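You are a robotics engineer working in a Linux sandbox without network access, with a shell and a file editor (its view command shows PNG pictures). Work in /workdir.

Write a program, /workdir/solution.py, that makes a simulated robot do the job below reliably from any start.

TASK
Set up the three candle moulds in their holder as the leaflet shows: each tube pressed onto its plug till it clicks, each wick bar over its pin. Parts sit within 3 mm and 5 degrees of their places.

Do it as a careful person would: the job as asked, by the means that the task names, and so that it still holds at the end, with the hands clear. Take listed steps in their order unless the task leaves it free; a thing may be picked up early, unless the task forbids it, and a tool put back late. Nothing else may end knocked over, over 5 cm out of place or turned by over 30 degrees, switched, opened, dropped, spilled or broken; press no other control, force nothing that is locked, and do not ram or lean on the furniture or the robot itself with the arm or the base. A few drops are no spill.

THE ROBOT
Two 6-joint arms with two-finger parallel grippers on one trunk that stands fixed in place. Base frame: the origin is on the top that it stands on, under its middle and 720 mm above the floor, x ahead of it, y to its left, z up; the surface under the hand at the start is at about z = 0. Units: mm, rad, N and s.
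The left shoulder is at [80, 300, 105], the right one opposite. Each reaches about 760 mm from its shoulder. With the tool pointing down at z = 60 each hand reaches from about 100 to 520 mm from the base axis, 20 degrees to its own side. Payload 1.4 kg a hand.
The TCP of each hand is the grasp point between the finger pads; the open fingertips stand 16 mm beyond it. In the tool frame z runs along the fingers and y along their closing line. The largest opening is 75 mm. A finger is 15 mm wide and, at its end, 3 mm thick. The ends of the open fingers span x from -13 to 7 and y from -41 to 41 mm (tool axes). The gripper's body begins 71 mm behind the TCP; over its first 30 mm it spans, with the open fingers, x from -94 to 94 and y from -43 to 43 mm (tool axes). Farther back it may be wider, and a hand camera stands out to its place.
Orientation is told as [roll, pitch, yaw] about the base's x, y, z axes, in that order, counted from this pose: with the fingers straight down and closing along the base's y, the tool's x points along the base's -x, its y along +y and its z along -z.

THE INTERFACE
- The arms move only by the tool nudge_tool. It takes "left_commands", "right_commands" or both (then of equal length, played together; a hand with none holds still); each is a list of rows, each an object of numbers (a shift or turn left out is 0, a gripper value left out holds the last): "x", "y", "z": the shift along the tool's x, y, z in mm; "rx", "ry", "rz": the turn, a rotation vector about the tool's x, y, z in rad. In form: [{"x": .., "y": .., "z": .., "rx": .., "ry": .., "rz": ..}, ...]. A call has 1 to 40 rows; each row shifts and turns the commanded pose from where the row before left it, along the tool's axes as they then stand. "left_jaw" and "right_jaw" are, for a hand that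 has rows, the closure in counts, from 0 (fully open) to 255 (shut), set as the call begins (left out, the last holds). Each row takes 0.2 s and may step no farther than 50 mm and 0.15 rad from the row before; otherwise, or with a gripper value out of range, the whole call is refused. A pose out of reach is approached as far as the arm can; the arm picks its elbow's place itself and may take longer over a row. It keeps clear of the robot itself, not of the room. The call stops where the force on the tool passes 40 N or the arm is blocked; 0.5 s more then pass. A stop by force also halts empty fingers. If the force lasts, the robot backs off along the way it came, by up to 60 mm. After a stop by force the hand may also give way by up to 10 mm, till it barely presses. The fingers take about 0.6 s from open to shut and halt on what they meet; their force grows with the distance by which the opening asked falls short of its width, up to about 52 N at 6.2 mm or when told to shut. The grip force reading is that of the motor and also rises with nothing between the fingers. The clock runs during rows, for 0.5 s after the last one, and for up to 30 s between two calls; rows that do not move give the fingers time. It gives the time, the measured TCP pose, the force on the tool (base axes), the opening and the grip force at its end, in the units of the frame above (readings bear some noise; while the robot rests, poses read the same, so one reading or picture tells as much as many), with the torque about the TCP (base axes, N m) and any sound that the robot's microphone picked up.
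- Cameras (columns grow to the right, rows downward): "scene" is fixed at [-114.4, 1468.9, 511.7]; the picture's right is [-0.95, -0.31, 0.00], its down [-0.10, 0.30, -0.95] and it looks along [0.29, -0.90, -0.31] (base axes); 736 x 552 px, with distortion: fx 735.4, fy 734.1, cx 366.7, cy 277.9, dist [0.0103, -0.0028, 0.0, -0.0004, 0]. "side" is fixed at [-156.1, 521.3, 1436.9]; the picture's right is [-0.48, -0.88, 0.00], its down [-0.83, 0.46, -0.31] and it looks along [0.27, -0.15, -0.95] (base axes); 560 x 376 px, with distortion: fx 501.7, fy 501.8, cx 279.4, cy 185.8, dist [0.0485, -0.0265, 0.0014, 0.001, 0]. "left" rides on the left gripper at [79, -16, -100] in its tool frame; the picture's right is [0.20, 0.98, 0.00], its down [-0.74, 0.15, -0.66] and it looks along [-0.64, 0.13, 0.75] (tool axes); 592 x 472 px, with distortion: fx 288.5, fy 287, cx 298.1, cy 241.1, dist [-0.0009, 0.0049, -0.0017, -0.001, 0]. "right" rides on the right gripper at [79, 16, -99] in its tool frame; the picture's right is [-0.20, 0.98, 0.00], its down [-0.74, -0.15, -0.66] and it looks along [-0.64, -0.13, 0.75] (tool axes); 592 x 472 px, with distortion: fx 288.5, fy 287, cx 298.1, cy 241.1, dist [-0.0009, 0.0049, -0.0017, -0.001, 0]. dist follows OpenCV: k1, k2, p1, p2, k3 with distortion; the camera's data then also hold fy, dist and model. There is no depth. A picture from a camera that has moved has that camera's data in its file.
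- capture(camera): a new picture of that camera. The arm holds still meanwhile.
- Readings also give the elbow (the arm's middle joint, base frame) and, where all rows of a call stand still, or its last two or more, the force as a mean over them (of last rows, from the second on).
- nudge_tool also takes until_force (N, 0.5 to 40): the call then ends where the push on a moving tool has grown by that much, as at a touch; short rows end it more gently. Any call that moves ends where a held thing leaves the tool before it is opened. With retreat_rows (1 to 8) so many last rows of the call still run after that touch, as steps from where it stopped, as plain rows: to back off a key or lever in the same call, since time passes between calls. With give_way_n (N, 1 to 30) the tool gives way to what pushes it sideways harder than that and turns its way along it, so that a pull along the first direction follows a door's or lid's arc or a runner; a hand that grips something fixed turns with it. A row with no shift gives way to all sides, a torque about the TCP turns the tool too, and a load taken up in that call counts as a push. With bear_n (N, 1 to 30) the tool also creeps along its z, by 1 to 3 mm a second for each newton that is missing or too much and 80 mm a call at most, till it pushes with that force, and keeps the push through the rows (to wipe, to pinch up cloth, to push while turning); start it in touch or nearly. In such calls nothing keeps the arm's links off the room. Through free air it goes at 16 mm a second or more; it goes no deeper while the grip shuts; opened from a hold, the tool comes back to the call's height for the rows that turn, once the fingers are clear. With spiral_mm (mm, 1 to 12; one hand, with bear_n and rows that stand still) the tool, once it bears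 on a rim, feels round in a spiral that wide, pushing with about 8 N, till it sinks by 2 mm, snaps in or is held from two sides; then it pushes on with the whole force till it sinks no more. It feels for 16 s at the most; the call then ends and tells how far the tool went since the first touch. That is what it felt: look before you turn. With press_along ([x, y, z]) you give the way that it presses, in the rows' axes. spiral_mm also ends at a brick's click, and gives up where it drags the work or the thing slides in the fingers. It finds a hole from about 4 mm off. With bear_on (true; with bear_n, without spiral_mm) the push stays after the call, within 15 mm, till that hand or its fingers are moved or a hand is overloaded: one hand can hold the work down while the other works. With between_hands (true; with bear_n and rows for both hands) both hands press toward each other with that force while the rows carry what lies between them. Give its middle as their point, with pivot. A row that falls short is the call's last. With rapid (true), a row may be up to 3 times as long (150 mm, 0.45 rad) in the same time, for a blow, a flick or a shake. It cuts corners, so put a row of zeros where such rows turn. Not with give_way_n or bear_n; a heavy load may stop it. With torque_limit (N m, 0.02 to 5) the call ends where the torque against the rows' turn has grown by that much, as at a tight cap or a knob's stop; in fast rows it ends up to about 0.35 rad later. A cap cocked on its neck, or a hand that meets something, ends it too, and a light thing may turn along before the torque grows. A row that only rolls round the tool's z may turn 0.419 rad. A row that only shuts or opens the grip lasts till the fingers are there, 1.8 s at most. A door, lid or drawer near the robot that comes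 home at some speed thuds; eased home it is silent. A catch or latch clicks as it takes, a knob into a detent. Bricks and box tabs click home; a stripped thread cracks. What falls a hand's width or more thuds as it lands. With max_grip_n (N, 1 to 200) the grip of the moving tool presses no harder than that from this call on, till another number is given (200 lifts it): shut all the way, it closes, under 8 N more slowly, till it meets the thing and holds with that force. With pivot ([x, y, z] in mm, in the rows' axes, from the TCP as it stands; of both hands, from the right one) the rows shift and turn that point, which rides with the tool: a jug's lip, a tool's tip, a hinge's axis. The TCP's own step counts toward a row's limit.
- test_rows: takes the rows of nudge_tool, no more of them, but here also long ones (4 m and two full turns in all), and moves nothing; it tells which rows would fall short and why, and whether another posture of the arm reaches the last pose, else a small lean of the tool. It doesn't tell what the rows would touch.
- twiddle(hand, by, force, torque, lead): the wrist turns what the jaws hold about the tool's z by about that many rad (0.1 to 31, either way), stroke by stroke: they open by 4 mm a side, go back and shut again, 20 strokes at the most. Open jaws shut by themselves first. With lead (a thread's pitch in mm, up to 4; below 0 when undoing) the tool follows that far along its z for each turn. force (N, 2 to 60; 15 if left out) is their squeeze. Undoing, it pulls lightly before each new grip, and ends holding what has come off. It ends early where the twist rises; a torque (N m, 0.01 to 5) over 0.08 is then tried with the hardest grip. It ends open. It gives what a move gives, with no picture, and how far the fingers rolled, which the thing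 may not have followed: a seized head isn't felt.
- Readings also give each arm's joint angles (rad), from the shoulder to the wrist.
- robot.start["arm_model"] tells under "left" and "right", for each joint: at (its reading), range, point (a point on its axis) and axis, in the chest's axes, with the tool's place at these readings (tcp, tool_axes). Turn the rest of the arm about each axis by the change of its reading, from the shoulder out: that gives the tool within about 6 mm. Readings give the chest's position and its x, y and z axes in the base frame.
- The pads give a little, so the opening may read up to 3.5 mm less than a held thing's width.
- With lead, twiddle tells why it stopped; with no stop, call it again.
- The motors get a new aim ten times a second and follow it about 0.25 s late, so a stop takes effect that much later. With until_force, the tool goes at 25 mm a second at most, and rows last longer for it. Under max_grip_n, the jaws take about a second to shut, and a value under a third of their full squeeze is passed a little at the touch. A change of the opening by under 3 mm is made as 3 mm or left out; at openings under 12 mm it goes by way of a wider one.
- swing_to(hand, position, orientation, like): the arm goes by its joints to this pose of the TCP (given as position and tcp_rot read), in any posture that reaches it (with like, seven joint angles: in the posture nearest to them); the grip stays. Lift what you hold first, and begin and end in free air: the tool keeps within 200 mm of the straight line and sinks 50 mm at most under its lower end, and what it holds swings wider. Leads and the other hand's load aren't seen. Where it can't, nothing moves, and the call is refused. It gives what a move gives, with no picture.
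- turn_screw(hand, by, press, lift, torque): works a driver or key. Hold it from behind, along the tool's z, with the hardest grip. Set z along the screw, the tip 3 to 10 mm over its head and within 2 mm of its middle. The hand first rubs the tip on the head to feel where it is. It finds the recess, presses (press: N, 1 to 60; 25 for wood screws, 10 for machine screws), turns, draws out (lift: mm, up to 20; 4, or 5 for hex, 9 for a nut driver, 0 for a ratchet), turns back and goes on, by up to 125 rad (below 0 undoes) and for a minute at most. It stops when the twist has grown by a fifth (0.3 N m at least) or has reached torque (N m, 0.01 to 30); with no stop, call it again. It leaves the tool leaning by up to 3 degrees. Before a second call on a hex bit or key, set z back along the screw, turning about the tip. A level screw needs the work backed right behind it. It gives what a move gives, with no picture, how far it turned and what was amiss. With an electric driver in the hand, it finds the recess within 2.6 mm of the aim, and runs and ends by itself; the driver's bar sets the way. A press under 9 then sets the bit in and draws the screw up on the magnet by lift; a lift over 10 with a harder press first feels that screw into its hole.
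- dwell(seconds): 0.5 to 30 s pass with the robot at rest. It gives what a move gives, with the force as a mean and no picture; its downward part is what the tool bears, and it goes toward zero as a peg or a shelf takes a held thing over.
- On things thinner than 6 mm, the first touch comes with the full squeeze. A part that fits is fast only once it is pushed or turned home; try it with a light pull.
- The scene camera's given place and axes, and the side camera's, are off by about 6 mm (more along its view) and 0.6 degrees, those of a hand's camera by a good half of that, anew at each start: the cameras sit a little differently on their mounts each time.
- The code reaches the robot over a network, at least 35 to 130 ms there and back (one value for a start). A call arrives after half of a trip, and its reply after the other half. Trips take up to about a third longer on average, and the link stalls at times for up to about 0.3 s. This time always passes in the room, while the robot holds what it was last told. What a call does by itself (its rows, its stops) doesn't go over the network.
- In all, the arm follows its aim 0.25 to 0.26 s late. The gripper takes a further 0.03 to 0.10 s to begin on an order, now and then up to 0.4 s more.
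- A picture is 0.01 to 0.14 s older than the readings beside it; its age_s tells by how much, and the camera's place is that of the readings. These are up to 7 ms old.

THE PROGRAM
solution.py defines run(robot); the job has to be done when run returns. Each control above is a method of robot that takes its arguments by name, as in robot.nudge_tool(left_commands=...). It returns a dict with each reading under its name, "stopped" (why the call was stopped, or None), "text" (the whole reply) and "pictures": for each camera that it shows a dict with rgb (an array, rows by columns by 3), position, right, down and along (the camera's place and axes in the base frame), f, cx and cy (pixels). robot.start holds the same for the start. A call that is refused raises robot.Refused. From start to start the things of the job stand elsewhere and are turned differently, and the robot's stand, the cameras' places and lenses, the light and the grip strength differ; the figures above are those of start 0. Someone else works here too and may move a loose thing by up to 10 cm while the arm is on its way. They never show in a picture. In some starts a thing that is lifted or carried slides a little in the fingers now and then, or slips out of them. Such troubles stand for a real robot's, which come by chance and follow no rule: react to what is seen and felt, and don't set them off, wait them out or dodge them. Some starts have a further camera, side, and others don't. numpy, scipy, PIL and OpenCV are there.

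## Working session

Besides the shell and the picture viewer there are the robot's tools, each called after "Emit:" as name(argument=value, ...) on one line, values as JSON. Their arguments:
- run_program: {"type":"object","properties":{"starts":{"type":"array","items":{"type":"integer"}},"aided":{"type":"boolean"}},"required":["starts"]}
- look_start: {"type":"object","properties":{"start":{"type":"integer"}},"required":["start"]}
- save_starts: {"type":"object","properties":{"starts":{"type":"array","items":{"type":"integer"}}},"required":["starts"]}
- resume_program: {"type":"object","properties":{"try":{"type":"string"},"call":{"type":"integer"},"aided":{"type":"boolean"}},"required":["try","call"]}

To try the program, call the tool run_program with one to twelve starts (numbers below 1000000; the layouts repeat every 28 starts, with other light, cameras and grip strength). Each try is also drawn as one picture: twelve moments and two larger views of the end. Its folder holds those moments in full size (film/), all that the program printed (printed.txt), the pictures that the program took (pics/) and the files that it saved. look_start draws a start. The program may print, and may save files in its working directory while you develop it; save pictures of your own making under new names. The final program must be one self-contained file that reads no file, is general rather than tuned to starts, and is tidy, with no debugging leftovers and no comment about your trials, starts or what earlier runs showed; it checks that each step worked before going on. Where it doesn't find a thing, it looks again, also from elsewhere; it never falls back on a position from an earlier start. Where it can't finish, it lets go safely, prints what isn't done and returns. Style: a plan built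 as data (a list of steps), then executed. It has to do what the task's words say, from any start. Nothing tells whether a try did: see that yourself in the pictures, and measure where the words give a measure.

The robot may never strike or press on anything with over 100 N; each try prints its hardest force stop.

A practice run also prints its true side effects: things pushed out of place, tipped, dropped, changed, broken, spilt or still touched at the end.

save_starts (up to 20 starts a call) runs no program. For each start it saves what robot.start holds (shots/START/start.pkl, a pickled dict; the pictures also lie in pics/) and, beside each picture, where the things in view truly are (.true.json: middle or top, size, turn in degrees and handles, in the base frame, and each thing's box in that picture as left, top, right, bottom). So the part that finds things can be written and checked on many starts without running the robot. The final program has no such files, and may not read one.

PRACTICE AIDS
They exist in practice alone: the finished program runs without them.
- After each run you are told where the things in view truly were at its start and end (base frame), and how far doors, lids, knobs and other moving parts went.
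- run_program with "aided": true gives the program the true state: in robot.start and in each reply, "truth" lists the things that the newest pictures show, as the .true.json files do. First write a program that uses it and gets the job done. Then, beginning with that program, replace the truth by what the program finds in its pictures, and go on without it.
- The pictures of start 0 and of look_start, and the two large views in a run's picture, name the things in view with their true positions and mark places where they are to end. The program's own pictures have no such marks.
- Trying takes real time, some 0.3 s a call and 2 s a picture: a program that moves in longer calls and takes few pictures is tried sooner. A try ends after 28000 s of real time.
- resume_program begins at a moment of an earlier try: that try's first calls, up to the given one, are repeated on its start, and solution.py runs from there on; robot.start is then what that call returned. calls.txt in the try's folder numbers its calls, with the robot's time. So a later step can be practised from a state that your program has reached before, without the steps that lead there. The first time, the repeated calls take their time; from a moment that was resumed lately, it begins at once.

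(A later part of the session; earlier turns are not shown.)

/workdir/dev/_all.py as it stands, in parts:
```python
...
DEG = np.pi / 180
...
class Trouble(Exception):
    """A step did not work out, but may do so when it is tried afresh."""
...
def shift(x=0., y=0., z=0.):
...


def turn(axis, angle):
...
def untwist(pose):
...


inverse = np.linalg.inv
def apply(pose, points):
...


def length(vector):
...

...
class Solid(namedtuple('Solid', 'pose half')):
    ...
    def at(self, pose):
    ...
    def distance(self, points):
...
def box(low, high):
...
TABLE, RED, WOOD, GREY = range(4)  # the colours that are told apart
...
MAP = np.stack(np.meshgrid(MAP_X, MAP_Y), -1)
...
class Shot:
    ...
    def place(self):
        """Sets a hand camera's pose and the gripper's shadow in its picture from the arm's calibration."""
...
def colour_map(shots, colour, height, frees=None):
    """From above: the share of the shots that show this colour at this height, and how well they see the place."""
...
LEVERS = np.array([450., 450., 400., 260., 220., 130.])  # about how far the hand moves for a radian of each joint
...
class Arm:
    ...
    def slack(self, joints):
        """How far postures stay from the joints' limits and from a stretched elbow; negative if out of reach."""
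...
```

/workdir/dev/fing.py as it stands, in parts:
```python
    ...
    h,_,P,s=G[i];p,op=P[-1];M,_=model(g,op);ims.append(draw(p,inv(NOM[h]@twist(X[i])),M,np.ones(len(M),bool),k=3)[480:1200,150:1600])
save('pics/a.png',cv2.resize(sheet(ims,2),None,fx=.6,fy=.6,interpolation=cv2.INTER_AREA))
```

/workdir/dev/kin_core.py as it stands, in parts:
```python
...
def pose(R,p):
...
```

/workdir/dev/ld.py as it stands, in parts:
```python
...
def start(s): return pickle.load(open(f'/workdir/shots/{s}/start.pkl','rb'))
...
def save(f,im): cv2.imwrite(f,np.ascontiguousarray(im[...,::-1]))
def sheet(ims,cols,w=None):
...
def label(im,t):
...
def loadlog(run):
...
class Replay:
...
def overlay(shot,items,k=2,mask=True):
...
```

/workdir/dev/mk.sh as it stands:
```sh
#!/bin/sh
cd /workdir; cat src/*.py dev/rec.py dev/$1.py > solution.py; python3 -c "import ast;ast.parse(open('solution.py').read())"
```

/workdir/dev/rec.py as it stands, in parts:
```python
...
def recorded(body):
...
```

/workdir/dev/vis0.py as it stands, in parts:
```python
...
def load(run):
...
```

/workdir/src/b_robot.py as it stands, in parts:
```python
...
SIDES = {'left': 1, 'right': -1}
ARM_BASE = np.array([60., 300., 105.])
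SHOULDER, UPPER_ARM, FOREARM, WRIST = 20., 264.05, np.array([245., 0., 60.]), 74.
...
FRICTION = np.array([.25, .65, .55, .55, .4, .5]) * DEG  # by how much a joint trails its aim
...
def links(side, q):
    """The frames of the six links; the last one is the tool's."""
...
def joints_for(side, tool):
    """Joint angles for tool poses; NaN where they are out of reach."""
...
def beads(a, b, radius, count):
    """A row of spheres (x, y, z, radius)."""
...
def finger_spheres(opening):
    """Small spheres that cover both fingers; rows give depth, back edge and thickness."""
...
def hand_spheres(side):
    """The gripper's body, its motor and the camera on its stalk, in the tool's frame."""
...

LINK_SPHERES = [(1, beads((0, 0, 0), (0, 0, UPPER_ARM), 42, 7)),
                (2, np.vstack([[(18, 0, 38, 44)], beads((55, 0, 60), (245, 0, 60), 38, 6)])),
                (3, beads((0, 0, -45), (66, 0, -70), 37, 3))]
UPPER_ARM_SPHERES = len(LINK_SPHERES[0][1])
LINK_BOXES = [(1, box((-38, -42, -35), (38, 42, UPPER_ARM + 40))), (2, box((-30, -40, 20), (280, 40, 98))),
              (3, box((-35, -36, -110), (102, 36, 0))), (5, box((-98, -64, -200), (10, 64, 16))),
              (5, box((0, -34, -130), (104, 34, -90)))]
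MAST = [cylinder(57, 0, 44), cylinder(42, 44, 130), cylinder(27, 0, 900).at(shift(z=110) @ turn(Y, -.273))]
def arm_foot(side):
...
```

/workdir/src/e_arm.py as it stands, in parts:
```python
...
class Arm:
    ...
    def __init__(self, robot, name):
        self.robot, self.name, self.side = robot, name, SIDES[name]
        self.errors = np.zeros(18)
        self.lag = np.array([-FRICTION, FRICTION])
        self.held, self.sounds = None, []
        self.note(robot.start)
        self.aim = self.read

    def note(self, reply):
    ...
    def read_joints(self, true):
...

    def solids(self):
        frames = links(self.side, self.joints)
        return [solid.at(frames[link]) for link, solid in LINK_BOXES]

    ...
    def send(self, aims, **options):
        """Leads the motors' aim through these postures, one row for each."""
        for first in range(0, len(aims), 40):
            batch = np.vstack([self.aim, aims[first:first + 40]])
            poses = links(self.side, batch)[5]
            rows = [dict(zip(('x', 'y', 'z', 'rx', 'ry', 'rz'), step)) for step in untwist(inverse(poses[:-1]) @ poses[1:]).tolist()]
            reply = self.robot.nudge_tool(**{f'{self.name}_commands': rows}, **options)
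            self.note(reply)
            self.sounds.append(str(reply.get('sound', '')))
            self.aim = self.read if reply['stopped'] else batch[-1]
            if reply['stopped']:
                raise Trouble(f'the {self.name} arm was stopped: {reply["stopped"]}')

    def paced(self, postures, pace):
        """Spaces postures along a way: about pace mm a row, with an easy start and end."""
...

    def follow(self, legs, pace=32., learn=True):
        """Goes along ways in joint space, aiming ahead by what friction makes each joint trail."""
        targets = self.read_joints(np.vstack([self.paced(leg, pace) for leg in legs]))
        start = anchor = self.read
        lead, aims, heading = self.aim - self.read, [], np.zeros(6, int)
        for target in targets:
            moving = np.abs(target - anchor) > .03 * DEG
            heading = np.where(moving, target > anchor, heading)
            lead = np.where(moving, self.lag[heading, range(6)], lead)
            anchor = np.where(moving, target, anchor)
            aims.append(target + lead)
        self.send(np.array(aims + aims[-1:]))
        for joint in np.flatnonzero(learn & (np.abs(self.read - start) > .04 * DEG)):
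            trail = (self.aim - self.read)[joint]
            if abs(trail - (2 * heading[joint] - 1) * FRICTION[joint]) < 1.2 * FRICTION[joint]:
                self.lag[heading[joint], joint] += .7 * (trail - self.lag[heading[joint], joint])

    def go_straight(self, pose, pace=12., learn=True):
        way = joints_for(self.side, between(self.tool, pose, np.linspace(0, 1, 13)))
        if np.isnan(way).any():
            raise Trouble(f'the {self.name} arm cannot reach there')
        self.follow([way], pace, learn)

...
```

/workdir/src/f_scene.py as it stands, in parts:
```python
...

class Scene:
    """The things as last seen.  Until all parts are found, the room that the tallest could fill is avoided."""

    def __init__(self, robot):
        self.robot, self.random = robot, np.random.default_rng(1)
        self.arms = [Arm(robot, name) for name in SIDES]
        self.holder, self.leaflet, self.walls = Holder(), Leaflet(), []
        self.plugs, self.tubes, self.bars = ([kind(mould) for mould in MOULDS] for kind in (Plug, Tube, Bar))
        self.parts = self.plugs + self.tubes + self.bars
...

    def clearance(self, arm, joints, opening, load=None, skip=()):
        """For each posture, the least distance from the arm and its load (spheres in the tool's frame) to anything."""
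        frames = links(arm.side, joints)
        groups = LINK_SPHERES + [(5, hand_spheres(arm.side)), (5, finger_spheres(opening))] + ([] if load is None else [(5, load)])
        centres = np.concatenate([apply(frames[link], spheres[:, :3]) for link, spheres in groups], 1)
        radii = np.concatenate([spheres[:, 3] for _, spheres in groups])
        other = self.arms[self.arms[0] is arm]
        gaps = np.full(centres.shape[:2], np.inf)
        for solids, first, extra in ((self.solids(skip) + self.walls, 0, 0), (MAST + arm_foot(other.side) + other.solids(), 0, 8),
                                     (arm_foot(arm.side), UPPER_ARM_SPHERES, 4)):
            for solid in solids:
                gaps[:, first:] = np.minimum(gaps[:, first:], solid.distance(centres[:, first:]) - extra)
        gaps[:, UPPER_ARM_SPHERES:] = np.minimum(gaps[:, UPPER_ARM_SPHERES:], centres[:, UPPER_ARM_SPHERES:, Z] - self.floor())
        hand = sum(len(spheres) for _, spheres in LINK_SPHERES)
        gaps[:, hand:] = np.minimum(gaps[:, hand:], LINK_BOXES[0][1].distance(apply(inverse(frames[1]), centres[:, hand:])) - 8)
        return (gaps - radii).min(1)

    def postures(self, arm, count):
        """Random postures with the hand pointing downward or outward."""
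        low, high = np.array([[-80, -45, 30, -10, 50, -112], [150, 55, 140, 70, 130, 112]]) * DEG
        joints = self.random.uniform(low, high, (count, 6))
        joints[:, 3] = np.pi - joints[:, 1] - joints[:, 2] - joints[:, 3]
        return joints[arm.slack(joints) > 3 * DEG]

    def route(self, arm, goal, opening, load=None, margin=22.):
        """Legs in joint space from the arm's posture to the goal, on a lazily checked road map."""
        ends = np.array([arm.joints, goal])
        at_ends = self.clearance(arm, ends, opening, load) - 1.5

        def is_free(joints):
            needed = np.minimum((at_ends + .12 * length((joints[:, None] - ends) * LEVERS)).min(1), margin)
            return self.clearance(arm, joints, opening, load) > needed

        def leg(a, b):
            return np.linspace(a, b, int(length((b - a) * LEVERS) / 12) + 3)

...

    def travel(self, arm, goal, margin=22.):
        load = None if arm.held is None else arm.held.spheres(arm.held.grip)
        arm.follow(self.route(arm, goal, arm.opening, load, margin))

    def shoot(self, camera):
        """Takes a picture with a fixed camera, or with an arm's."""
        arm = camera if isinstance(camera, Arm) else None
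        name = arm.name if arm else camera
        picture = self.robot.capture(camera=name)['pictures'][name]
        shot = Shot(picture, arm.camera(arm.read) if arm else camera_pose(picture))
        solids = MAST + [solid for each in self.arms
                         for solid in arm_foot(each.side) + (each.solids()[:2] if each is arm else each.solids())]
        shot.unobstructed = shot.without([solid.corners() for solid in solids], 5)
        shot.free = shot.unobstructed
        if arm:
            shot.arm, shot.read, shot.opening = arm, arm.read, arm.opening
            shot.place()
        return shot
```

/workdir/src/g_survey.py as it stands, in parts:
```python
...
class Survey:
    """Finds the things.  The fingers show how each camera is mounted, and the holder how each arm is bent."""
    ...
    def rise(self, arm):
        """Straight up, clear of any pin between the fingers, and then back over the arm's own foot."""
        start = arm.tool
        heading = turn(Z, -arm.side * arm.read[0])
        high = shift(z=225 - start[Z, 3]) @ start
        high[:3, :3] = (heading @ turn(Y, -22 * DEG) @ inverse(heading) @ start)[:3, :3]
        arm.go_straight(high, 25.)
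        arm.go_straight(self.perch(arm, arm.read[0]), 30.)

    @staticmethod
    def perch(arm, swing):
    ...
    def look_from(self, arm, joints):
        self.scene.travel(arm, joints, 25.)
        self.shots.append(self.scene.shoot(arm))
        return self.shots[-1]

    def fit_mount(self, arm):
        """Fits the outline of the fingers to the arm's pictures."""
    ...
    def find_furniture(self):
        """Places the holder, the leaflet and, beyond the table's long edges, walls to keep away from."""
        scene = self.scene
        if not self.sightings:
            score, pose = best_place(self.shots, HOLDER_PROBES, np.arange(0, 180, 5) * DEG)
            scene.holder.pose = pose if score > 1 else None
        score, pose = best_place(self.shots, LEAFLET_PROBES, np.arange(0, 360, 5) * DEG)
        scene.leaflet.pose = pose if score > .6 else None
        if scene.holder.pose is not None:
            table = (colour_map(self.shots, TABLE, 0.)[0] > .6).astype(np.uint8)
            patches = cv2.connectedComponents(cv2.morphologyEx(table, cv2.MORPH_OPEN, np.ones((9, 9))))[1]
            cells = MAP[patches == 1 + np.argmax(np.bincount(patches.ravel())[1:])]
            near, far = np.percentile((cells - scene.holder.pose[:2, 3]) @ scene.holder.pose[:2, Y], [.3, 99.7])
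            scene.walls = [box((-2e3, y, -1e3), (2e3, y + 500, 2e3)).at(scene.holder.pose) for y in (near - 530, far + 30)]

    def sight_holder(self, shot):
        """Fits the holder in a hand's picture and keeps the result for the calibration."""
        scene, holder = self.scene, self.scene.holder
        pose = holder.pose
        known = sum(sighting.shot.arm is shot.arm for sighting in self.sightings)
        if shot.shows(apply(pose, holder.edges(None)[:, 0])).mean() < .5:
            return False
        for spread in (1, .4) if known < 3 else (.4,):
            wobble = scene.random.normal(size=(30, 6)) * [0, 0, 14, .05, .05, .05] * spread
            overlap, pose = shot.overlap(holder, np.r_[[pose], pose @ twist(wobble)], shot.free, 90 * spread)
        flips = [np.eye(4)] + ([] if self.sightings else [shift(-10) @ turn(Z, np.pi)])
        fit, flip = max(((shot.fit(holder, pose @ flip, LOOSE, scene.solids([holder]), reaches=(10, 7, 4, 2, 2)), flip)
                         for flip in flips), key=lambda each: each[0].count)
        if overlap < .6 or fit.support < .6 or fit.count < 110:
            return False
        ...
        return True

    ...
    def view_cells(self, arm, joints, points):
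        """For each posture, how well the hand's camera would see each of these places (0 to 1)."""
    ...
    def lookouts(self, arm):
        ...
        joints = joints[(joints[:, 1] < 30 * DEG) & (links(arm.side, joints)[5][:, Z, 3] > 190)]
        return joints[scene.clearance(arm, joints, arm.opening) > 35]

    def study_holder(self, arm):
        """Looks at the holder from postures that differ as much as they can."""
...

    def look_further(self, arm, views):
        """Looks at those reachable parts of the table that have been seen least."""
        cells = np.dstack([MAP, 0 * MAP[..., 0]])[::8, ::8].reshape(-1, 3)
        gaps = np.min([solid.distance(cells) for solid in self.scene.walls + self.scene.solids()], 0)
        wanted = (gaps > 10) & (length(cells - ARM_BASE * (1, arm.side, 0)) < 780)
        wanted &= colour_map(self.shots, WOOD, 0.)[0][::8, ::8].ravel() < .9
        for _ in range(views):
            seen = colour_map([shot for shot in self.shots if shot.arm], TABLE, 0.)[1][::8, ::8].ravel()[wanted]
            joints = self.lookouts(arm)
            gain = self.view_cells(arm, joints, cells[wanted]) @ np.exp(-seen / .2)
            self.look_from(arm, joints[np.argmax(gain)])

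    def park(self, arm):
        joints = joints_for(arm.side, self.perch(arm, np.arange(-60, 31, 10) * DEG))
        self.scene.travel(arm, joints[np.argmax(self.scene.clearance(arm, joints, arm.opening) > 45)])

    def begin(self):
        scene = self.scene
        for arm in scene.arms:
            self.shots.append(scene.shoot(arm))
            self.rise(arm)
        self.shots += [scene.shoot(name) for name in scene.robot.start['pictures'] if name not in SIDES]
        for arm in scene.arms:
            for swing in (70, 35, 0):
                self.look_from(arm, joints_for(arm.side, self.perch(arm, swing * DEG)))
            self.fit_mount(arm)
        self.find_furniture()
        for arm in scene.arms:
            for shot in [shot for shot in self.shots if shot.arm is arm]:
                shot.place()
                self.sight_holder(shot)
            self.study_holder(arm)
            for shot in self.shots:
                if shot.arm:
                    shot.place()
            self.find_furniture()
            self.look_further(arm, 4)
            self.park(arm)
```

```bash
cd /workdir; python3 - <<'E'
import re
p='src/e_arm.py'; s=open(p).read()
s=s.replace("""        self.held, self.sounds = None, []
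        self.note(robot.start)
        self.aim = self.read
""","""        self.held, self.heard = None, ''
        self.note(robot.start)
        self.aim = self.home = self.read
        self.is_home = True
""")
s=s.replace("""    def solids(self):
        frames = links(self.side, self.joints)
""","""    def solids(self, joints):
        frames = links(self.side, joints)
""")
s=s.replace("""            self.sounds.append(str(reply.get('sound', '')))
            self.aim = self.read if reply['stopped'] else batch[-1]
            if reply['stopped']:
                raise Trouble(f'the {self.name} arm was stopped: {reply["stopped"]}')
""","""            self.heard += str(reply.get('sound', ''))
            stopped = reply['stopped'] or ('out of reach' in reply['text'] and 'out of reach')
            self.aim = self.read if stopped else batch[-1]
            if stopped:
                raise Trouble(f'the {self.name} arm was stopped: {stopped}')
""")
old=s[s.index("    def follow("):s.index("    def go_straight(")]
new='''    def follow(self, legs, pace=32., learn=True):
        """Goes along ways in joint space, aiming ahead by what friction makes each joint trail."""
        anchor, lead, heading, aims = self.read, self.aim - self.read, np.zeros(6, int), []
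        for target in self.read_joints(np.vstack([self.paced(leg, pace) for leg in legs])):
            moving = np.abs(target - anchor) > .03 * DEG
            heading = np.where(moving, np.sign(target - anchor).astype(int), heading)
            lead = np.where(moving, self.lag[np.maximum(heading, 0), range(6)], lead)
            anchor = np.where(moving, target, anchor)
            aims.append(target + lead)
        self.send(np.array(aims + aims[-1:]))
        for joint in np.flatnonzero(heading * learn):
            trail, way = (self.aim - self.read)[joint], max(heading[joint], 0)
            if abs(trail - heading[joint] * FRICTION[joint]) < FRICTION[joint] + .5 * DEG:
                self.lag[way, joint] += .8 * (trail - self.lag[way, joint])

'''
s=s.replace(old,new)
open(p,'w').write(s)

p='src/f_scene.py'; s=open(p).read()
old=s[s.index("    def clearance("):s.index("    def postures(")]
new='''    def other(self, arm):
        return self.arms[self.arms[0] is arm]

    def clearance(self, arm, joints, opening, load=None, skip=(), touch=()):
        """For each posture, the room that the arm and its load (spheres in the tool's frame) have to spare.

        Things in skip do not count, and those in touch do not count for the fingers and the load.
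        The other arm is taken to be at home.
        """
        frames, other = links(arm.side, joints), self.other(arm)
        fixed = [(solid, 0) for solid in self.walls] + [(solid, 20) for solid in MAST + arm_foot(other.side)]
        fixed += [(solid, 40) for solid in other.solids(other.home)]
        foot, floor = [(solid, 8) for solid in arm_foot(arm.side)], box((-3e3, -3e3, -1e3), (3e3, 3e3, self.floor()))
        wide = [(solid, 6) for solid in self.solids(skip) + [floor]]
        close = [(solid, 0) for solid in self.solids([*skip, *touch]) + [floor] * (not touch or self.floor() == 0)]
        groups = [(frames[1], LINK_SPHERES[1], wide[:-1]), (frames[2], LINK_SPHERES[2], wide + foot),
                  (frames[3], LINK_SPHERES[3], wide + foot), (frames[5], hand_spheres(arm.side), wide + foot),
                  (frames[5], finger_spheres(opening), close + foot)]
        if load is not None:
            groups.append((frames[5], load, close + foot))
        room = np.full(len(joints), 50.)
        for frame, spheres, solids in groups:
            narrow(room, frame, spheres, solids + fixed)
            if frame is frames[5]:
                narrow(room, inverse(frames[1]) @ frame, spheres, [(LINK_BOXES[0][1], 14)])
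        return room

'''
s=s.replace(old,new)
s=s.replace('''class Scene:''','''def narrow(room, frames, spheres, solids):
    """Lowers room to the gaps between spheres that ride on these frames and solids, each with an allowance."""
    middle = spheres[:, :3].mean(0)
    reach = np.max(length(spheres[:, :3] - middle) + spheres[:, 3])
    centres, hubs = apply(frames, spheres[:, :3]), apply(frames, middle[None])[:, 0]
    for solid, allowance in solids:
        near = solid.distance(hubs) - reach - allowance < room
        if near.any():
            room[near] = np.minimum(room[near], (solid.distance(centres[near]) - spheres[:, 3]).min(1) - allowance)


class Scene:''')
s=s.replace("[[-80, -45, 30, -10, 50, -112], [150, 55, 140, 70, 130, 112]]","[[-80, -45, 30, -10, 50, -112], [115, 55, 140, 70, 130, 112]]")
s=s.replace("def route(self, arm, goal, opening, load=None, margin=22.):","def route(self, arm, goal, load, margin=18.):")
s=s.replace("self.clearance(arm, ends, opening, load)","self.clearance(arm, ends, arm.opening, load)").replace("self.clearance(arm, joints, opening, load) > needed","self.clearance(arm, joints, arm.opening, load) > needed")
old=s[s.index("    def travel("):s.index("    def shoot(")]
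new='''    def travel(self, arm, goal):
        """Only one arm is away from home at a time."""
        self.send_home(self.other(arm))
        legs = self.route(arm, goal, None if arm.held is None else arm.held.spheres(arm.held.grip))
        arm.is_home = False
        arm.follow(legs)

    def send_home(self, arm):
        if not arm.is_home:
            self.travel(arm, arm.home)
            arm.is_home = True

'''
s=s.replace(old,new)
s=s.replace("(each.solids()[:2] if each is arm else each.solids())","each.solids(each.joints)[:2 if each is arm else None]")
open(p,'w').write(s)

p='src/b_robot.py'; s=open(p).read()
old=s[s.index("LINK_SPHERES = "):s.index("LINK_BOXES =")]
new='''LINK_SPHERES = {1: beads((0, 0, 0), (0, 0, UPPER_ARM), 42, 7),
                2: np.vstack([[(18, 0, 38, 44)], beads((55, 0, 60), (245, 0, 60), 38, 6)]),
                3: beads((0, 0, -45), (66, 0, -70), 37, 3)}
'''
s=s.replace(old,new)
open(p,'w').write(s)

p='src/g_survey.py'; s=open(p).read()
s=s.replace("self.scene.travel(arm, joints, 25.)","self.scene.travel(arm, joints)")
s=s.replace("""        arm.go_straight(self.perch(arm, arm.read[0]), 30.)
""","""        arm.go_straight(self.perch(arm, arm.read[0]), 30.)
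        arm.home = arm.joints
""")
old=s[s.index("            near, far = np.percentile"):s.index("    def sight_holder")]
new='''            low, high = np.percentile((cells - scene.holder.pose[:2, 3]) @ scene.holder.pose[:2, :2], [.3, 99.7], axis=0)
            scene.table = box((*low, -50), (*high, 0)).at(scene.holder.pose)
            scene.walls = [box((-2e3, y, -1e3), (2e3, y + 500, 2e3)).at(scene.holder.pose) for y in (low[Y] - 530, high[Y] + 30)]

'''
s=s.replace(old,new)
old=s[s.index("    def look_further("):]
new='''    def look_further(self, arm, views):
        """Looks at those parts of the table within reach that have been seen least, until little is left."""
        cells = np.dstack([MAP, 0 * MAP[..., 0]])[::8, ::8].reshape(-1, 3)
        reaches = [length(cells - ARM_BASE * (1, side, 0)) for side in (arm.side, -arm.side)]
        wanted = (self.scene.table.distance(cells) < 1) & (reaches[0] < np.minimum(780, reaches[1] + 100)) & (cells[:, X] > -200)
        wanted &= np.min([solid.distance(cells) for solid in self.scene.solids() + MAST + arm_foot(arm.side)], 0) > 25
        for _ in range(views):
            seen = colour_map([shot for shot in self.shots if shot.arm], TABLE, 0.)[1][::8, ::8].ravel()[wanted]
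            joints = self.lookouts(arm)
            gain = self.view_cells(arm, joints, cells[wanted]) @ np.exp(-seen / .2)
            print('further', arm.name, gain.max(), np.exp(-seen / .2).sum())
            self.look_from(arm, joints[np.argmax(gain)])

    def choose_home(self, arm):
        """A perch that is swung as far outward as the room allows."""
        joints = joints_for(arm.side, self.perch(arm, np.arange(-60, 31, 10) * DEG))
        arm.home, arm.is_home = joints[np.argmax(self.scene.clearance(arm, joints, arm.opening) > 30)], False

    def place_shots(self):
        for shot in self.shots:
            if shot.arm:
                shot.place()

    def begin(self):
        scene = self.scene
        for arm in scene.arms:
            self.shots.append(scene.shoot(arm))
            self.rise(arm)
        self.shots += [scene.shoot(name) for name in scene.robot.start['pictures'] if name not in SIDES]
        for arm in scene.arms:
            for swing in (70, 35, 0):
                self.look_from(arm, joints_for(arm.side, self.perch(arm, swing * DEG)))
            arm.is_home = True
            self.fit_mount(arm)
        self.find_furniture()
        for arm in scene.arms:
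            self.choose_home(arm)
            scene.send_home(arm)
        for arm in scene.arms:
            for shot in [shot for shot in self.shots if shot.arm is arm]:
                shot.place()
                self.sight_holder(shot)
            self.study_holder(arm)
            self.place_shots()
            self.find_furniture()
            self.look_further(arm, 4)
'''
s=s.replace(old,new)
s=s.replace("scene.clearance(arm, joints, arm.opening) > 35]","scene.clearance(arm, joints, arm.opening) > 25]")
open(p,'w').write(s)
E
cat > dev/x1.py <<'E'
def body(robot):
    scene=Scene(robot);sv=Survey(scene)
    try: sv.begin()
    finally:
        for a in scene.arms: print(a.name,'off',a.errors[:6]/DEG,'sag',a.errors[6:12]/DEG,'mount',a.errors[12:15],a.errors[15:]/DEG,'fing',sv.mounts[a][0][:3],'lag',a.lag.ravel()/DEG,'home',a.home[0]/DEG)
        print('holder',untwist(scene.holder.pose),'leaflet',untwist(scene.leaflet.pose),'n',len(sv.sightings),len(sv.shots),'misfit',np.sqrt(np.mean(sv.misfit**2)),abs(sv.misfit).max())
        print('table',scene.table.half,(inverse(scene.holder.pose)@scene.table.pose)[:2,3])
run=recorded(body)
E
dev/mk.sh x1
```

```text
(no output)
```

Emit:
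run_program(starts=[4,0,3,6])

```text
start 4: the program ran to its end; ended at 70 s after 32 calls; force stops 0; side effects: none; picture: runs/009_start4/film.png
truly, at the start (base frame, mm): slim mould plug middle [522.0, 232.0, 84.0], turned -51.0 degrees; short wick bar middle [85.0, 123.0, 9.0], turned -15.0 degrees; middle mould plug middle [692.0, 373.0, 69.0], turned 131.0 degrees; middle wick bar middle [142.0, 199.0, 9.0], turned 67.0 degrees; stout mould plug middle [605.0, 326.0, 54.0], turned 175.0 degrees; long wick bar middle [267.0, 235.0, 9.0], turned -161.0 degrees; slim mould tube middle [399.0, 119.0, 18.0], turned -138.0 degrees; middle mould tube middle [292.0, -6.0, 23.0], turned 150.0 degrees; stout mould tube middle [188.0, -89.0, 27.0], turned -7.0 degrees; leaflet middle [703.0, 111.0, 133.0], turned -126.0 degrees
truly, at the end (base frame, mm): slim mould plug middle [522.0, 232.0, 84.0], turned -51.0 degrees; short wick bar middle [85.0, 123.0, 9.0], turned -15.0 degrees; middle mould plug middle [692.0, 373.0, 69.0], turned 131.0 degrees; middle wick bar middle [142.0, 199.0, 9.0], turned 67.0 degrees; stout mould plug middle [605.0, 326.0, 54.0], turned 175.0 degrees; long wick bar middle [267.0, 235.0, 9.0], turned -161.0 degrees; slim mould tube middle [399.0, 119.0, 18.0], turned -138.0 degrees; middle mould tube middle [292.0, -6.0, 23.0], turned 150.0 degrees; stout mould tube middle [188.0, -89.0, 27.0], turned -7.0 degrees
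further left 42.196617581240034 123.29925480671537
further left 42.16895872804375 83.11100093180684
left off [ 0.   -0.56 -0.23  2.55  1.86  0.46] sag [ 0.   -0.05 -0.    0.04  0.01  0.  ] mount [-0.75 -1.72 -7.4 ] [-0.32  0.19 -0.16] fing [-1.18 -1.69 -7.34] lag [ 0.04 -0.19 -0.8  -0.78 -0.62 -0.17  0.09  0.92  0.52  0.41  0.5   0.44] home -50.0
right off [0. 0. 0. 0. 0. 0.] sag [0. 0. 0. 0. 0. 0.] mount [-3.62 -1.01  2.68] [ 0.04 -0.   -0.08] fing [-3.8  -1.02  2.68] lag [-0.22  0.09 -0.32 -0.2  -0.33 -0.24  0.49 -0.12  0.08  0.47  0.1  -0.09] home -59.99999999999999
holder [362.61 191.08   0.     0.     0.     0.79] leaflet [700.   108.     0.    -0.    -0.    -2.18] n 6 15 misfit 4.04792856768431 22.132492798552747
table [625.91 412.43  25.  ] [-11.14 -30.88]
Traceback (most recent call last):
  File "solution.py", line 1081, in run
    try: body(rec)
         ~~~~^^^^^
  File "solution.py", line 1090, in body
    try: sv.begin()
         ~~~~~~~~^^
  File "solution.py", line 1065, in begin
    self.look_further(arm, 4)
    ~~~~~~~~~~~~~~~~~^^^^^^^^
  File "solution.py", line 1031, in look_further
    self.look_from(arm, joints[np.argmax(gain)])
    ~~~~~~~~~~~~~~^^^^^^^^^^^^^^^^^^^^^^^^^^^^^^
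  File "solution.py", line 878, in look_from
    self.scene.travel(arm, joints)
    ~~~~~~~~~~~~~~~~~^^^^^^^^^^^^^
  File "solution.py", line 826, in travel
    legs = self.route(arm, goal, None if arm.held is None else arm.held.spheres(arm.held.grip))
  File "solution.py", line 821, in route
    raise Trouble(f'there is no free way for the {arm.name} arm')
<run_path>.Trouble: there is no free way for the left arm

calls 33 cpu 26

start 0: the program ran to its end; ended at 159 s after 56 calls; force stops 0; side effects: none; picture: runs/009_start0/film.png
truly, at the start (base frame, mm): slim mould plug middle [138.0, 511.0, 84.0], turned -177.0 degrees; short wick bar middle [174.0, 145.0, 9.0], turned -10.0 degrees; middle mould plug middle [278.0, 545.0, 69.0], turned -50.0 degrees; middle wick bar middle [200.0, 301.0, 9.0], turned -161.0 degrees; stout mould plug middle [304.0, 676.0, 54.0], turned 160.0 degrees; long wick bar middle [438.0, 82.0, 9.0], turned 37.0 degrees; slim mould tube middle [203.0, 59.0, 18.0], turned 148.0 degrees; middle mould tube middle [420.0, 286.0, 23.0], turned -69.0 degrees; stout mould tube middle [402.0, -235.0, 27.0], turned -11.0 degrees; leaflet middle [615.0, 466.0, 133.0], turned -85.0 degrees
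truly, at the end (base frame, mm): slim mould plug middle [138.0, 511.0, 84.0], turned -177.0 degrees; short wick bar middle [174.0, 145.0, 9.0], turned -10.0 degrees; middle mould plug middle [278.0, 545.0, 69.0], turned -50.0 degrees; middle wick bar middle [200.0, 301.0, 9.0], turned -161.0 degrees; stout mould plug middle [304.0, 676.0, 54.0], turned 160.0 degrees; long wick bar middle [438.0, 82.0, 9.0], turned 37.0 degrees; slim mould tube middle [203.0, 59.0, 18.0], turned 148.0 degrees; middle mould tube middle [420.0, 286.0, 23.0], turned -69.0 degrees; stout mould tube middle [402.0, -235.0, 27.0], turned -11.0 degrees
further left 143.38072986793725 243.06643180082733
further left 41.970018112798705 102.91491603868363
further left 13.171819509022859 61.33328384346702
further left 13.100509001590087 48.32197377462114
further right 11.122823900418668 33.07714180298819
further right 8.733195396069885 22.427749519887527
further right 5.416416406963553 14.440929063769135
further right 1.9376170985305075 9.490837684016384
left off [-0.29  0.26 -0.72  0.15 -0.07 -1.31] sag [ 0.   -0.05 -0.    0.03 -0.01  0.01] mount [ 2.89 -2.95  6.95] [0.23 0.31 0.08] fing [ 2.92 -2.92  6.95] lag [-0.66 -0.1  -0.55 -0.34 -0.7  -0.47  0.05  0.41  0.21  0.49  0.23  0.25] home -59.99999999999999
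right off [ 0.29  1.65 -2.33 -0.28  0.38 -6.94] sag [ 0.   -0.1  -0.03 -0.   -0.03  0.  ] mount [ 3.38  2.57 -1.98] [ 0.24 -0.22  0.07] fing [ 3.37  2.52 -1.97] lag [-0.16 -0.2  -0.88  0.02 -0.36 -0.26  0.12  0.74 -0.05  0.59  0.53  0.38] home -59.99999999999999
holder [332.79 195.63   0.     0.     0.     1.58] leaflet [612.   472.     0.     0.     0.    -1.48] n 12 25 misfit 1.9455443313402436 14.330884239691569
table [623.37 417.49  25.  ] [ -1.84 -20.63]
calls 57 cpu 19

start 3: the program ran to its end; ended at 175 s after 62 calls; force stops 0; side effects: none; picture: runs/009_start3/film.png
truly, at the start (base frame, mm): slim mould plug middle [472.0, 138.0, 84.0], turned -25.0 degrees; short wick bar middle [489.0, 64.0, 9.0], turned -98.0 degrees; middle mould plug middle [691.0, -77.0, 69.0], turned -43.0 degrees; middle wick bar middle [368.0, 115.0, 9.0], turned -97.0 degrees; stout mould plug middle [481.0, -141.0, 54.0], turned 153.0 degrees; long wick bar middle [214.0, -141.0, 9.0], turned 132.0 degrees; slim mould tube middle [118.0, -138.0, 18.0], turned 118.0 degrees; middle mould tube middle [344.0, -156.0, 23.0], turned -57.0 degrees; stout mould tube middle [263.0, 180.0, 27.0], turned -104.0 degrees; leaflet middle [584.0, -352.0, 133.0], turned -175.0 degrees
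truly, at the end (base frame, mm): slim mould plug middle [472.0, 138.0, 84.0], turned -25.0 degrees; short wick bar middle [489.0, 64.0, 9.0], turned -98.0 degrees; middle mould plug middle [691.0, -77.0, 69.0], turned -43.0 degrees; middle wick bar middle [368.0, 115.0, 9.0], turned -97.0 degrees; stout mould plug middle [481.0, -141.0, 54.0], turned 153.0 degrees; long wick bar middle [214.0, -141.0, 9.0], turned 132.0 degrees; slim mould tube middle [118.0, -138.0, 18.0], turned 118.0 degrees; middle mould tube middle [344.0, -156.0, 23.0], turned -57.0 degrees; stout mould tube middle [263.0, 180.0, 27.0], turned -104.0 degrees
further left 27.223656438511746 105.31615982364882
further left 14.045895929859391 79.05362068806869
further left 3.7180632798002002 66.6946927224258
further left 5.664223291986364 62.63085031191356
further right 6.18183769776319 60.6808481886969
further right 8.024457322140567 58.17808993037089
further right 11.971865319720683 54.61011511588332
further right 8.522288637463914 49.937743524381254
left off [-0.93  0.5  -1.42  0.84  2.55  0.08] sag [ 0.   -0.06 -0.02  0.02  0.04  0.  ] mount [ 0.18 -1.03  6.1 ] [ 0.23  0.25 -0.4 ] fing [-0.51 -0.97  6.16] lag [-0.12 -0.32 -0.39 -0.63 -0.45 -0.59  0.26  0.14  0.47  0.31  0.52  0.55] home -59.99999999999999
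right off [ 2.4  -0.2  -1.33 -3.26  2.13  0.44] sag [ 0.   -0.05 -0.01 -0.04 -0.03  0.  ] mount [ 0.4  -3.23  4.77] [-0.1   0.37  0.  ] fing [ 0.24 -3.17  4.78] lag [-0.07  0.11 -0.76 -0.19 -0.61  0.02  0.41  0.28  0.22  0.71  0.73  0.56] home -19.999999999999996
holder [404.79 -19.99   0.     0.     0.     0.03] leaflet [ 592.   -332.      0.     -0.     -0.     -3.05] n 12 27 misfit 0.7526287734776851 2.7063639022838006
table [604.73 425.33  25.  ] [-11.63 -25.01]
calls 63 cpu 19

start 6: the program ran to its end; ended at 146 s after 58 calls; force stops 0; side effects: none; picture: runs/009_start6/film.png
truly, at the start (base frame, mm): slim mould plug middle [234.0, 207.0, 84.0], turned 12.0 degrees; short wick bar middle [351.0, -494.0, 9.0], turned -108.0 degrees; middle mould plug middle [183.0, 123.0, 69.0], turned -69.0 degrees; middle wick bar middle [178.0, -427.0, 9.0], turned -70.0 degrees; stout mould plug middle [412.0, -123.0, 54.0], turned -124.0 degrees; long wick bar middle [271.0, -21.0, 9.0], turned -73.0 degrees; slim mould tube middle [415.0, -297.0, 18.0], turned 58.0 degrees; middle mould tube middle [189.0, -269.0, 23.0], turned -118.0 degrees; stout mould tube middle [222.0, -654.0, 27.0], turned -106.0 degrees; leaflet middle [593.0, -114.0, 133.0], turned -91.0 degrees
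truly, at the end (base frame, mm): slim mould plug middle [234.0, 207.0, 84.0], turned 12.0 degrees; short wick bar middle [351.0, -494.0, 9.0], turned -108.0 degrees; middle mould plug middle [183.0, 123.0, 69.0], turned -69.0 degrees; middle wick bar middle [178.0, -427.0, 9.0], turned -70.0 degrees; stout mould plug middle [412.0, -123.0, 54.0], turned -124.0 degrees; long wick bar middle [271.0, -21.0, 9.0], turned -73.0 degrees; slim mould tube middle [415.0, -297.0, 18.0], turned 58.0 degrees; middle mould tube middle [189.0, -269.0, 23.0], turned -118.0 degrees; stout mould tube middle [222.0, -654.0, 27.0], turned -106.0 degrees; flower block middle [225.0, 835.0, 9.0], turned -90.0 degrees
further left 20.67838267638901 74.59609419140382
further left 20.983167885493067 60.50736203828802
further left 19.49953061966007 39.39731152989995
further left 4.877311572087961 23.021990923800168
further right 46.78384501760226 156.14912918766098
further right 38.81810721464532 104.98862641616945
further right 24.694075636427115 68.7370048077322
further right 13.926018502459925 45.09527265942027
left off [ 1.71  0.75 -2.03 -0.75  0.27 -2.73] sag [ 0.   -0.05 -0.02 -0.03  0.01  0.  ] mount [-6.61 -0.68 -3.23] [ 0.1   0.19 -0.26] fing [-6.94 -0.81 -3.11] lag [ 0.06 -0.02 -0.66 -0.22 -0.31 -0.23  0.29  0.46  0.01  0.65  0.41  0.66] home -59.99999999999999
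right off [-1.09 -0.38 -0.1   2.32  0.64 -5.2 ] sag [ 0.   -0.03 -0.01 -0.   -0.01 -0.  ] mount [-1.47  0.82  1.43] [-0.41  0.08  0.09] fing [-1.21  0.94  1.42] lag [ 0.1   0.09 -0.84 -0.67 -0.46 -0.59  0.13  0.46  0.08  0.99  0.5   0.48] home -59.99999999999999
holder [ 272.84 -262.59    0.      0.      0.      1.54] leaflet [ 584.   -124.      0.     -0.     -0.     -1.57] n 12 26 misfit 1.569911579563377 11.367063497060604
table [616.78 422.    25.  ] [  0.25 -19.66]
calls 59 cpu 19
```

```bash
cd /workdir; cat > dev/s1.py <<'E'
from ld import *
run=sys.argv[1]
robot=Replay(run);scene=Scene(robot);sv=Survey(scene)
try: sv.begin()
except (End,Trouble) as e: print('end',repr(e))
ims=[]
for s in sv.sightings:
    sh=s.shot;sh.place()
    seen=sh.pose@s.in_camera
    miss=np.r_[seen[:3,3]-scene.holder.pose[:3,3],untwist(seen@inverse(scene.holder.pose))[3:]]
    print(sh.arm.name,sv.shots.index(sh),'q',sh.read/DEG,'miss',miss[:3],miss[3:]/DEG,'w',s.whitening@miss)
    ims.append(label(overlay(sh,[(scene.holder,seen)],1),sv.shots.index(sh)))
save('pics/a.png',sheet(ims,3))
E
python3 dev/s1.py 009_start4
```

```text
further left 42.196617581240034 123.29925480671537
further left 42.16895872804375 83.11100093180684
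end Trouble('there is no free way for the left arm')
left 5 q [ 35.05 -21.17  91.17  86.91  89.63  -0.33] miss [0.04 0.39 0.43] [-0.09  0.12  0.24] w [ 0.02  0.21  0.59 -0.59  0.77  0.68]
left 6 q [ -0.34 -20.61  90.77  86.46  89.71  -0.42] miss [ 0.34  1.96 -0.2 ] [ 0.05 -0.01  0.25] w [ 0.17  1.11  0.06 -0.82 -0.21  0.22]
left 10 q [-26.41 -24.91 102.56  72.01  58.42  79.12] miss [-0.09 -1.29  0.76] [ 0.06 -0.18 -0.07] w [-0.06 -0.75  0.47  0.8  -0.71  0.44]
left 11 q [-25.13  -9.03  80.79  79.73  73.18 -91.51] miss [-1.5   0.04 -0.94] [ 0.22  0.3  -0.33] w [-0.81  0.2  -0.55  1.28  0.85 -0.95]
left 12 q [ 18.02  -3.1   80.31  66.18  90.31 -94.78] miss [ 0.81 -1.97 -5.46] [-5.3  -3.69 -0.18] w [  0.44  -1.08  -7.75 -22.13 -14.31  -4.33]
left 13 q [  -5.07   26.4    46.21   82.88   68.   -100.91] miss [-0.46  0.74 -0.22] [0.   0.05 0.13] w [-0.26  0.49 -0.01 -0.53  0.19  0.49]
```

View /workdir/pics/a.png

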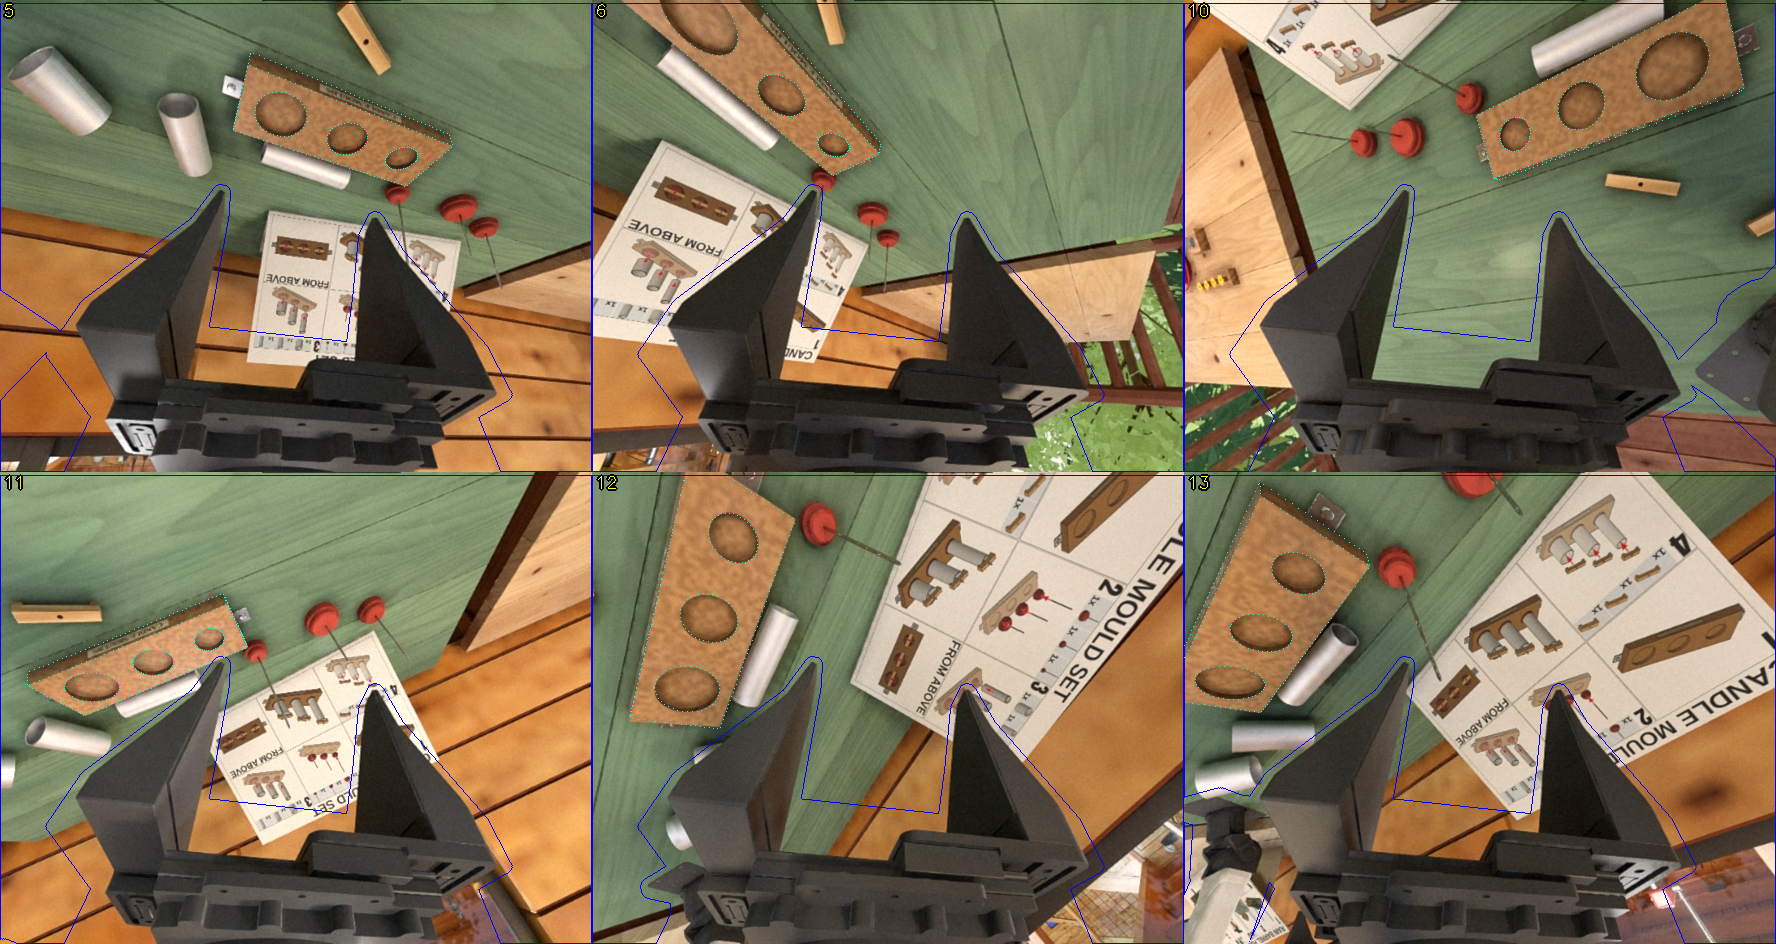

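```bash
cd /workdir; cat > dev/t.py <<'E'
from ld import *
robot=Replay('009_start4');scene=Scene(robot);sv=Survey(scene)
r0=scene.route
def route(arm,goal,load,margin=18.):
    t=time.time()
    try: 
        l=r0(arm,goal,load,margin);print(len(l),round(time.time()-t,2));return l
    except Trouble:
        print('fail',time.time()-t,arm.joints/DEG,goal/DEG,links(arm.side,np.array([arm.joints,goal]))[5][:,:3,3],scene.clearance(arm,np.array([arm.joints,goal]),75))
        print(scene.clearance(arm,np.linspace(arm.joints,goal,30),75))
        for i in range(3):
            try: print(len(r0(arm,goal,load,margin)))
            except Trouble: print('again')
        raise
scene.route=route
try: sv.begin()
except (End,Trouble) as e: print('end',repr(e))
E
python3 dev/t.py
```

```text
1 0.01
1 0.01
1 0.01
1 0.01
1 0.01
1 0.01
1 0.01
1 0.01
1 0.01
1 0.01
1 0.01
1 0.01
further left 42.196617581240034 123.29925480671537
2 2.45
further left 42.16895872804375 83.11100093180684
fail 10.775821208953857 [115.   -37.35 101.43  71.83  90.    95.38] [-45.32  13.03  71.27  76.47  71.41  86.95] [[-74.4  115.4  306.24]
 [399.32 508.48 240.  ]] [28.43 36.09]
[28.43 12.59 -2.01 -7.75  1.09 -1.12 -1.66 -0.97  1.26  4.92  9.85 15.86 22.77 30.36 38.41 46.7  50.   50.   50.   50.   50.   50.   50.   50.   50.   50.   48.54 44.56 40.41
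 36.09]
2
again
again
end Trouble('there is no free way for the left arm')
```

```bash
cd /workdir; python3 - <<'E'
p='src/f_scene.py'; s=open(p).read()
old=s[s.index("    def route("):s.index("    def travel(")]
new='''    def waypoints(self, arm, ends, count):
        """Postures for a road map: above the ends, near them, between them and anywhere."""
        noise = self.random.normal(size=(count, 6)) * self.random.uniform(20, 170, (count, 1)) / LEVERS
        along = np.clip(self.random.uniform(-.4, 1.4, (count, 1)), 0, 1)
        lifted = joints_for(arm.side, (shift(z=[[30], [60], [100], [150]]) @ links(arm.side, ends)[5]).reshape(-1, 4, 4))
        nodes = np.vstack([along * ends[0] + (1 - along) * ends[1] + noise, self.postures(arm, count // 4)])
        nodes = np.vstack([lifted, self.random.permutation(nodes)])
        return nodes[arm.slack(nodes) > 2 * DEG]

    def route(self, arm, goal, load):
        """Legs in joint space from the arm's posture to the goal, on a lazily checked road map."""
        ends = np.array([arm.joints, goal])
        at_ends = self.clearance(arm, ends, arm.opening, load) - 1.5

        def is_free(joints):
            needed = np.minimum((at_ends + margin / 150 * length((joints[:, None] - ends) * LEVERS)).min(1), margin)
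            return self.clearance(arm, joints, arm.opening, load) > needed

        def leg(a, b):
            return np.linspace(a, b, int(length((b - a) * LEVERS) / 12) + 3)

        def shortened(stops):
            last = next(k for k in range(len(stops) - 1, 0, -1) if k == 1 or is_free(leg(stops[0], stops[k])).all())
            return [leg(stops[0], stops[last])] + (shortened(stops[last:]) if last < len(stops) - 1 else [])

        for count, margin in ((150, 18), (500, 12), (900, 7)):
            if is_free(leg(*ends)).all():
                return [leg(*ends)]
            nodes = self.waypoints(arm, ends, 3 * count)
            nodes = np.vstack([ends, nodes[is_free(nodes)][:count]])
            cost, checked = length((nodes[:, None] - nodes) * LEVERS) ** 2 + 1e4, set()
            for _ in range(count // 2):
                previous = dijkstra(cost, indices=1, return_predecessors=True)[1]
                stops = [0]
                while stops[-1] > 1 or len(stops) == 1:
                    stops.append(previous[stops[-1]])
                if stops[-1] < 0:
                    break
                for a, b in zip(stops, stops[1:]):
                    if (a, b) not in checked and not is_free(leg(nodes[a], nodes[b])).all():
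                        cost[a, b] = cost[b, a] = 0
                    checked.add((a, b))
                if cost[stops[:-1], stops[1:]].all():
                    return shortened(nodes[stops])
        raise Trouble(f'there is no free way for the {arm.name} arm')

'''
s=s.replace(old,new)
s=s.replace("[115, 55, 140, 70, 130, 112]","[95, 55, 140, 70, 130, 112]")
open(p,'w').write(s)
E
cat > dev/t.py <<'E'
from ld import *
import pickle
def state(run):
    """shots of a logged run, with the survey's calibration redone"""
    log=loadlog(run)
    return log
robot=Replay('009_start4');scene=Scene(robot);sv=Survey(scene)
scene.holder.pose=shift(362,191)@turn(Z,.79);scene.leaflet.pose=shift(700,108)@turn(Z,-2.18)
scene.walls = [box((-2e3, y, -1e3), (2e3, y + 500, 2e3)).at(scene.holder.pose) for y in (-446 - 530, 384 + 30)]
a,b=scene.arms
b.home=joints_for(-1,sv.perch(b,-60*DEG))
a.read=a.read_joints(np.array([115.,-37.35,101.43,71.83,90.,95.38])*DEG)
goal=np.array([-45.32,13.03,71.27,76.47,71.41,86.95])*DEG
for i in range(6):
    t=time.time()
    try: l=scene.route(a,goal,None);print(len(l),time.time()-t,scene.clearance(a,np.vstack(l),75).min())
    except Trouble: print('fail',time.time()-t)
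E
python3 dev/t.py
```

```text
3 0.9186439514160156 20.19129120088496
2 0.8176975250244141 12.489065973308072
2 0.6439957618713379 12.00898007449672
4 0.3253355026245117 18.52601181807377
4 0.8032445907592773 12.419856140597886
4 1.0062696933746338 14.000712768498374
```

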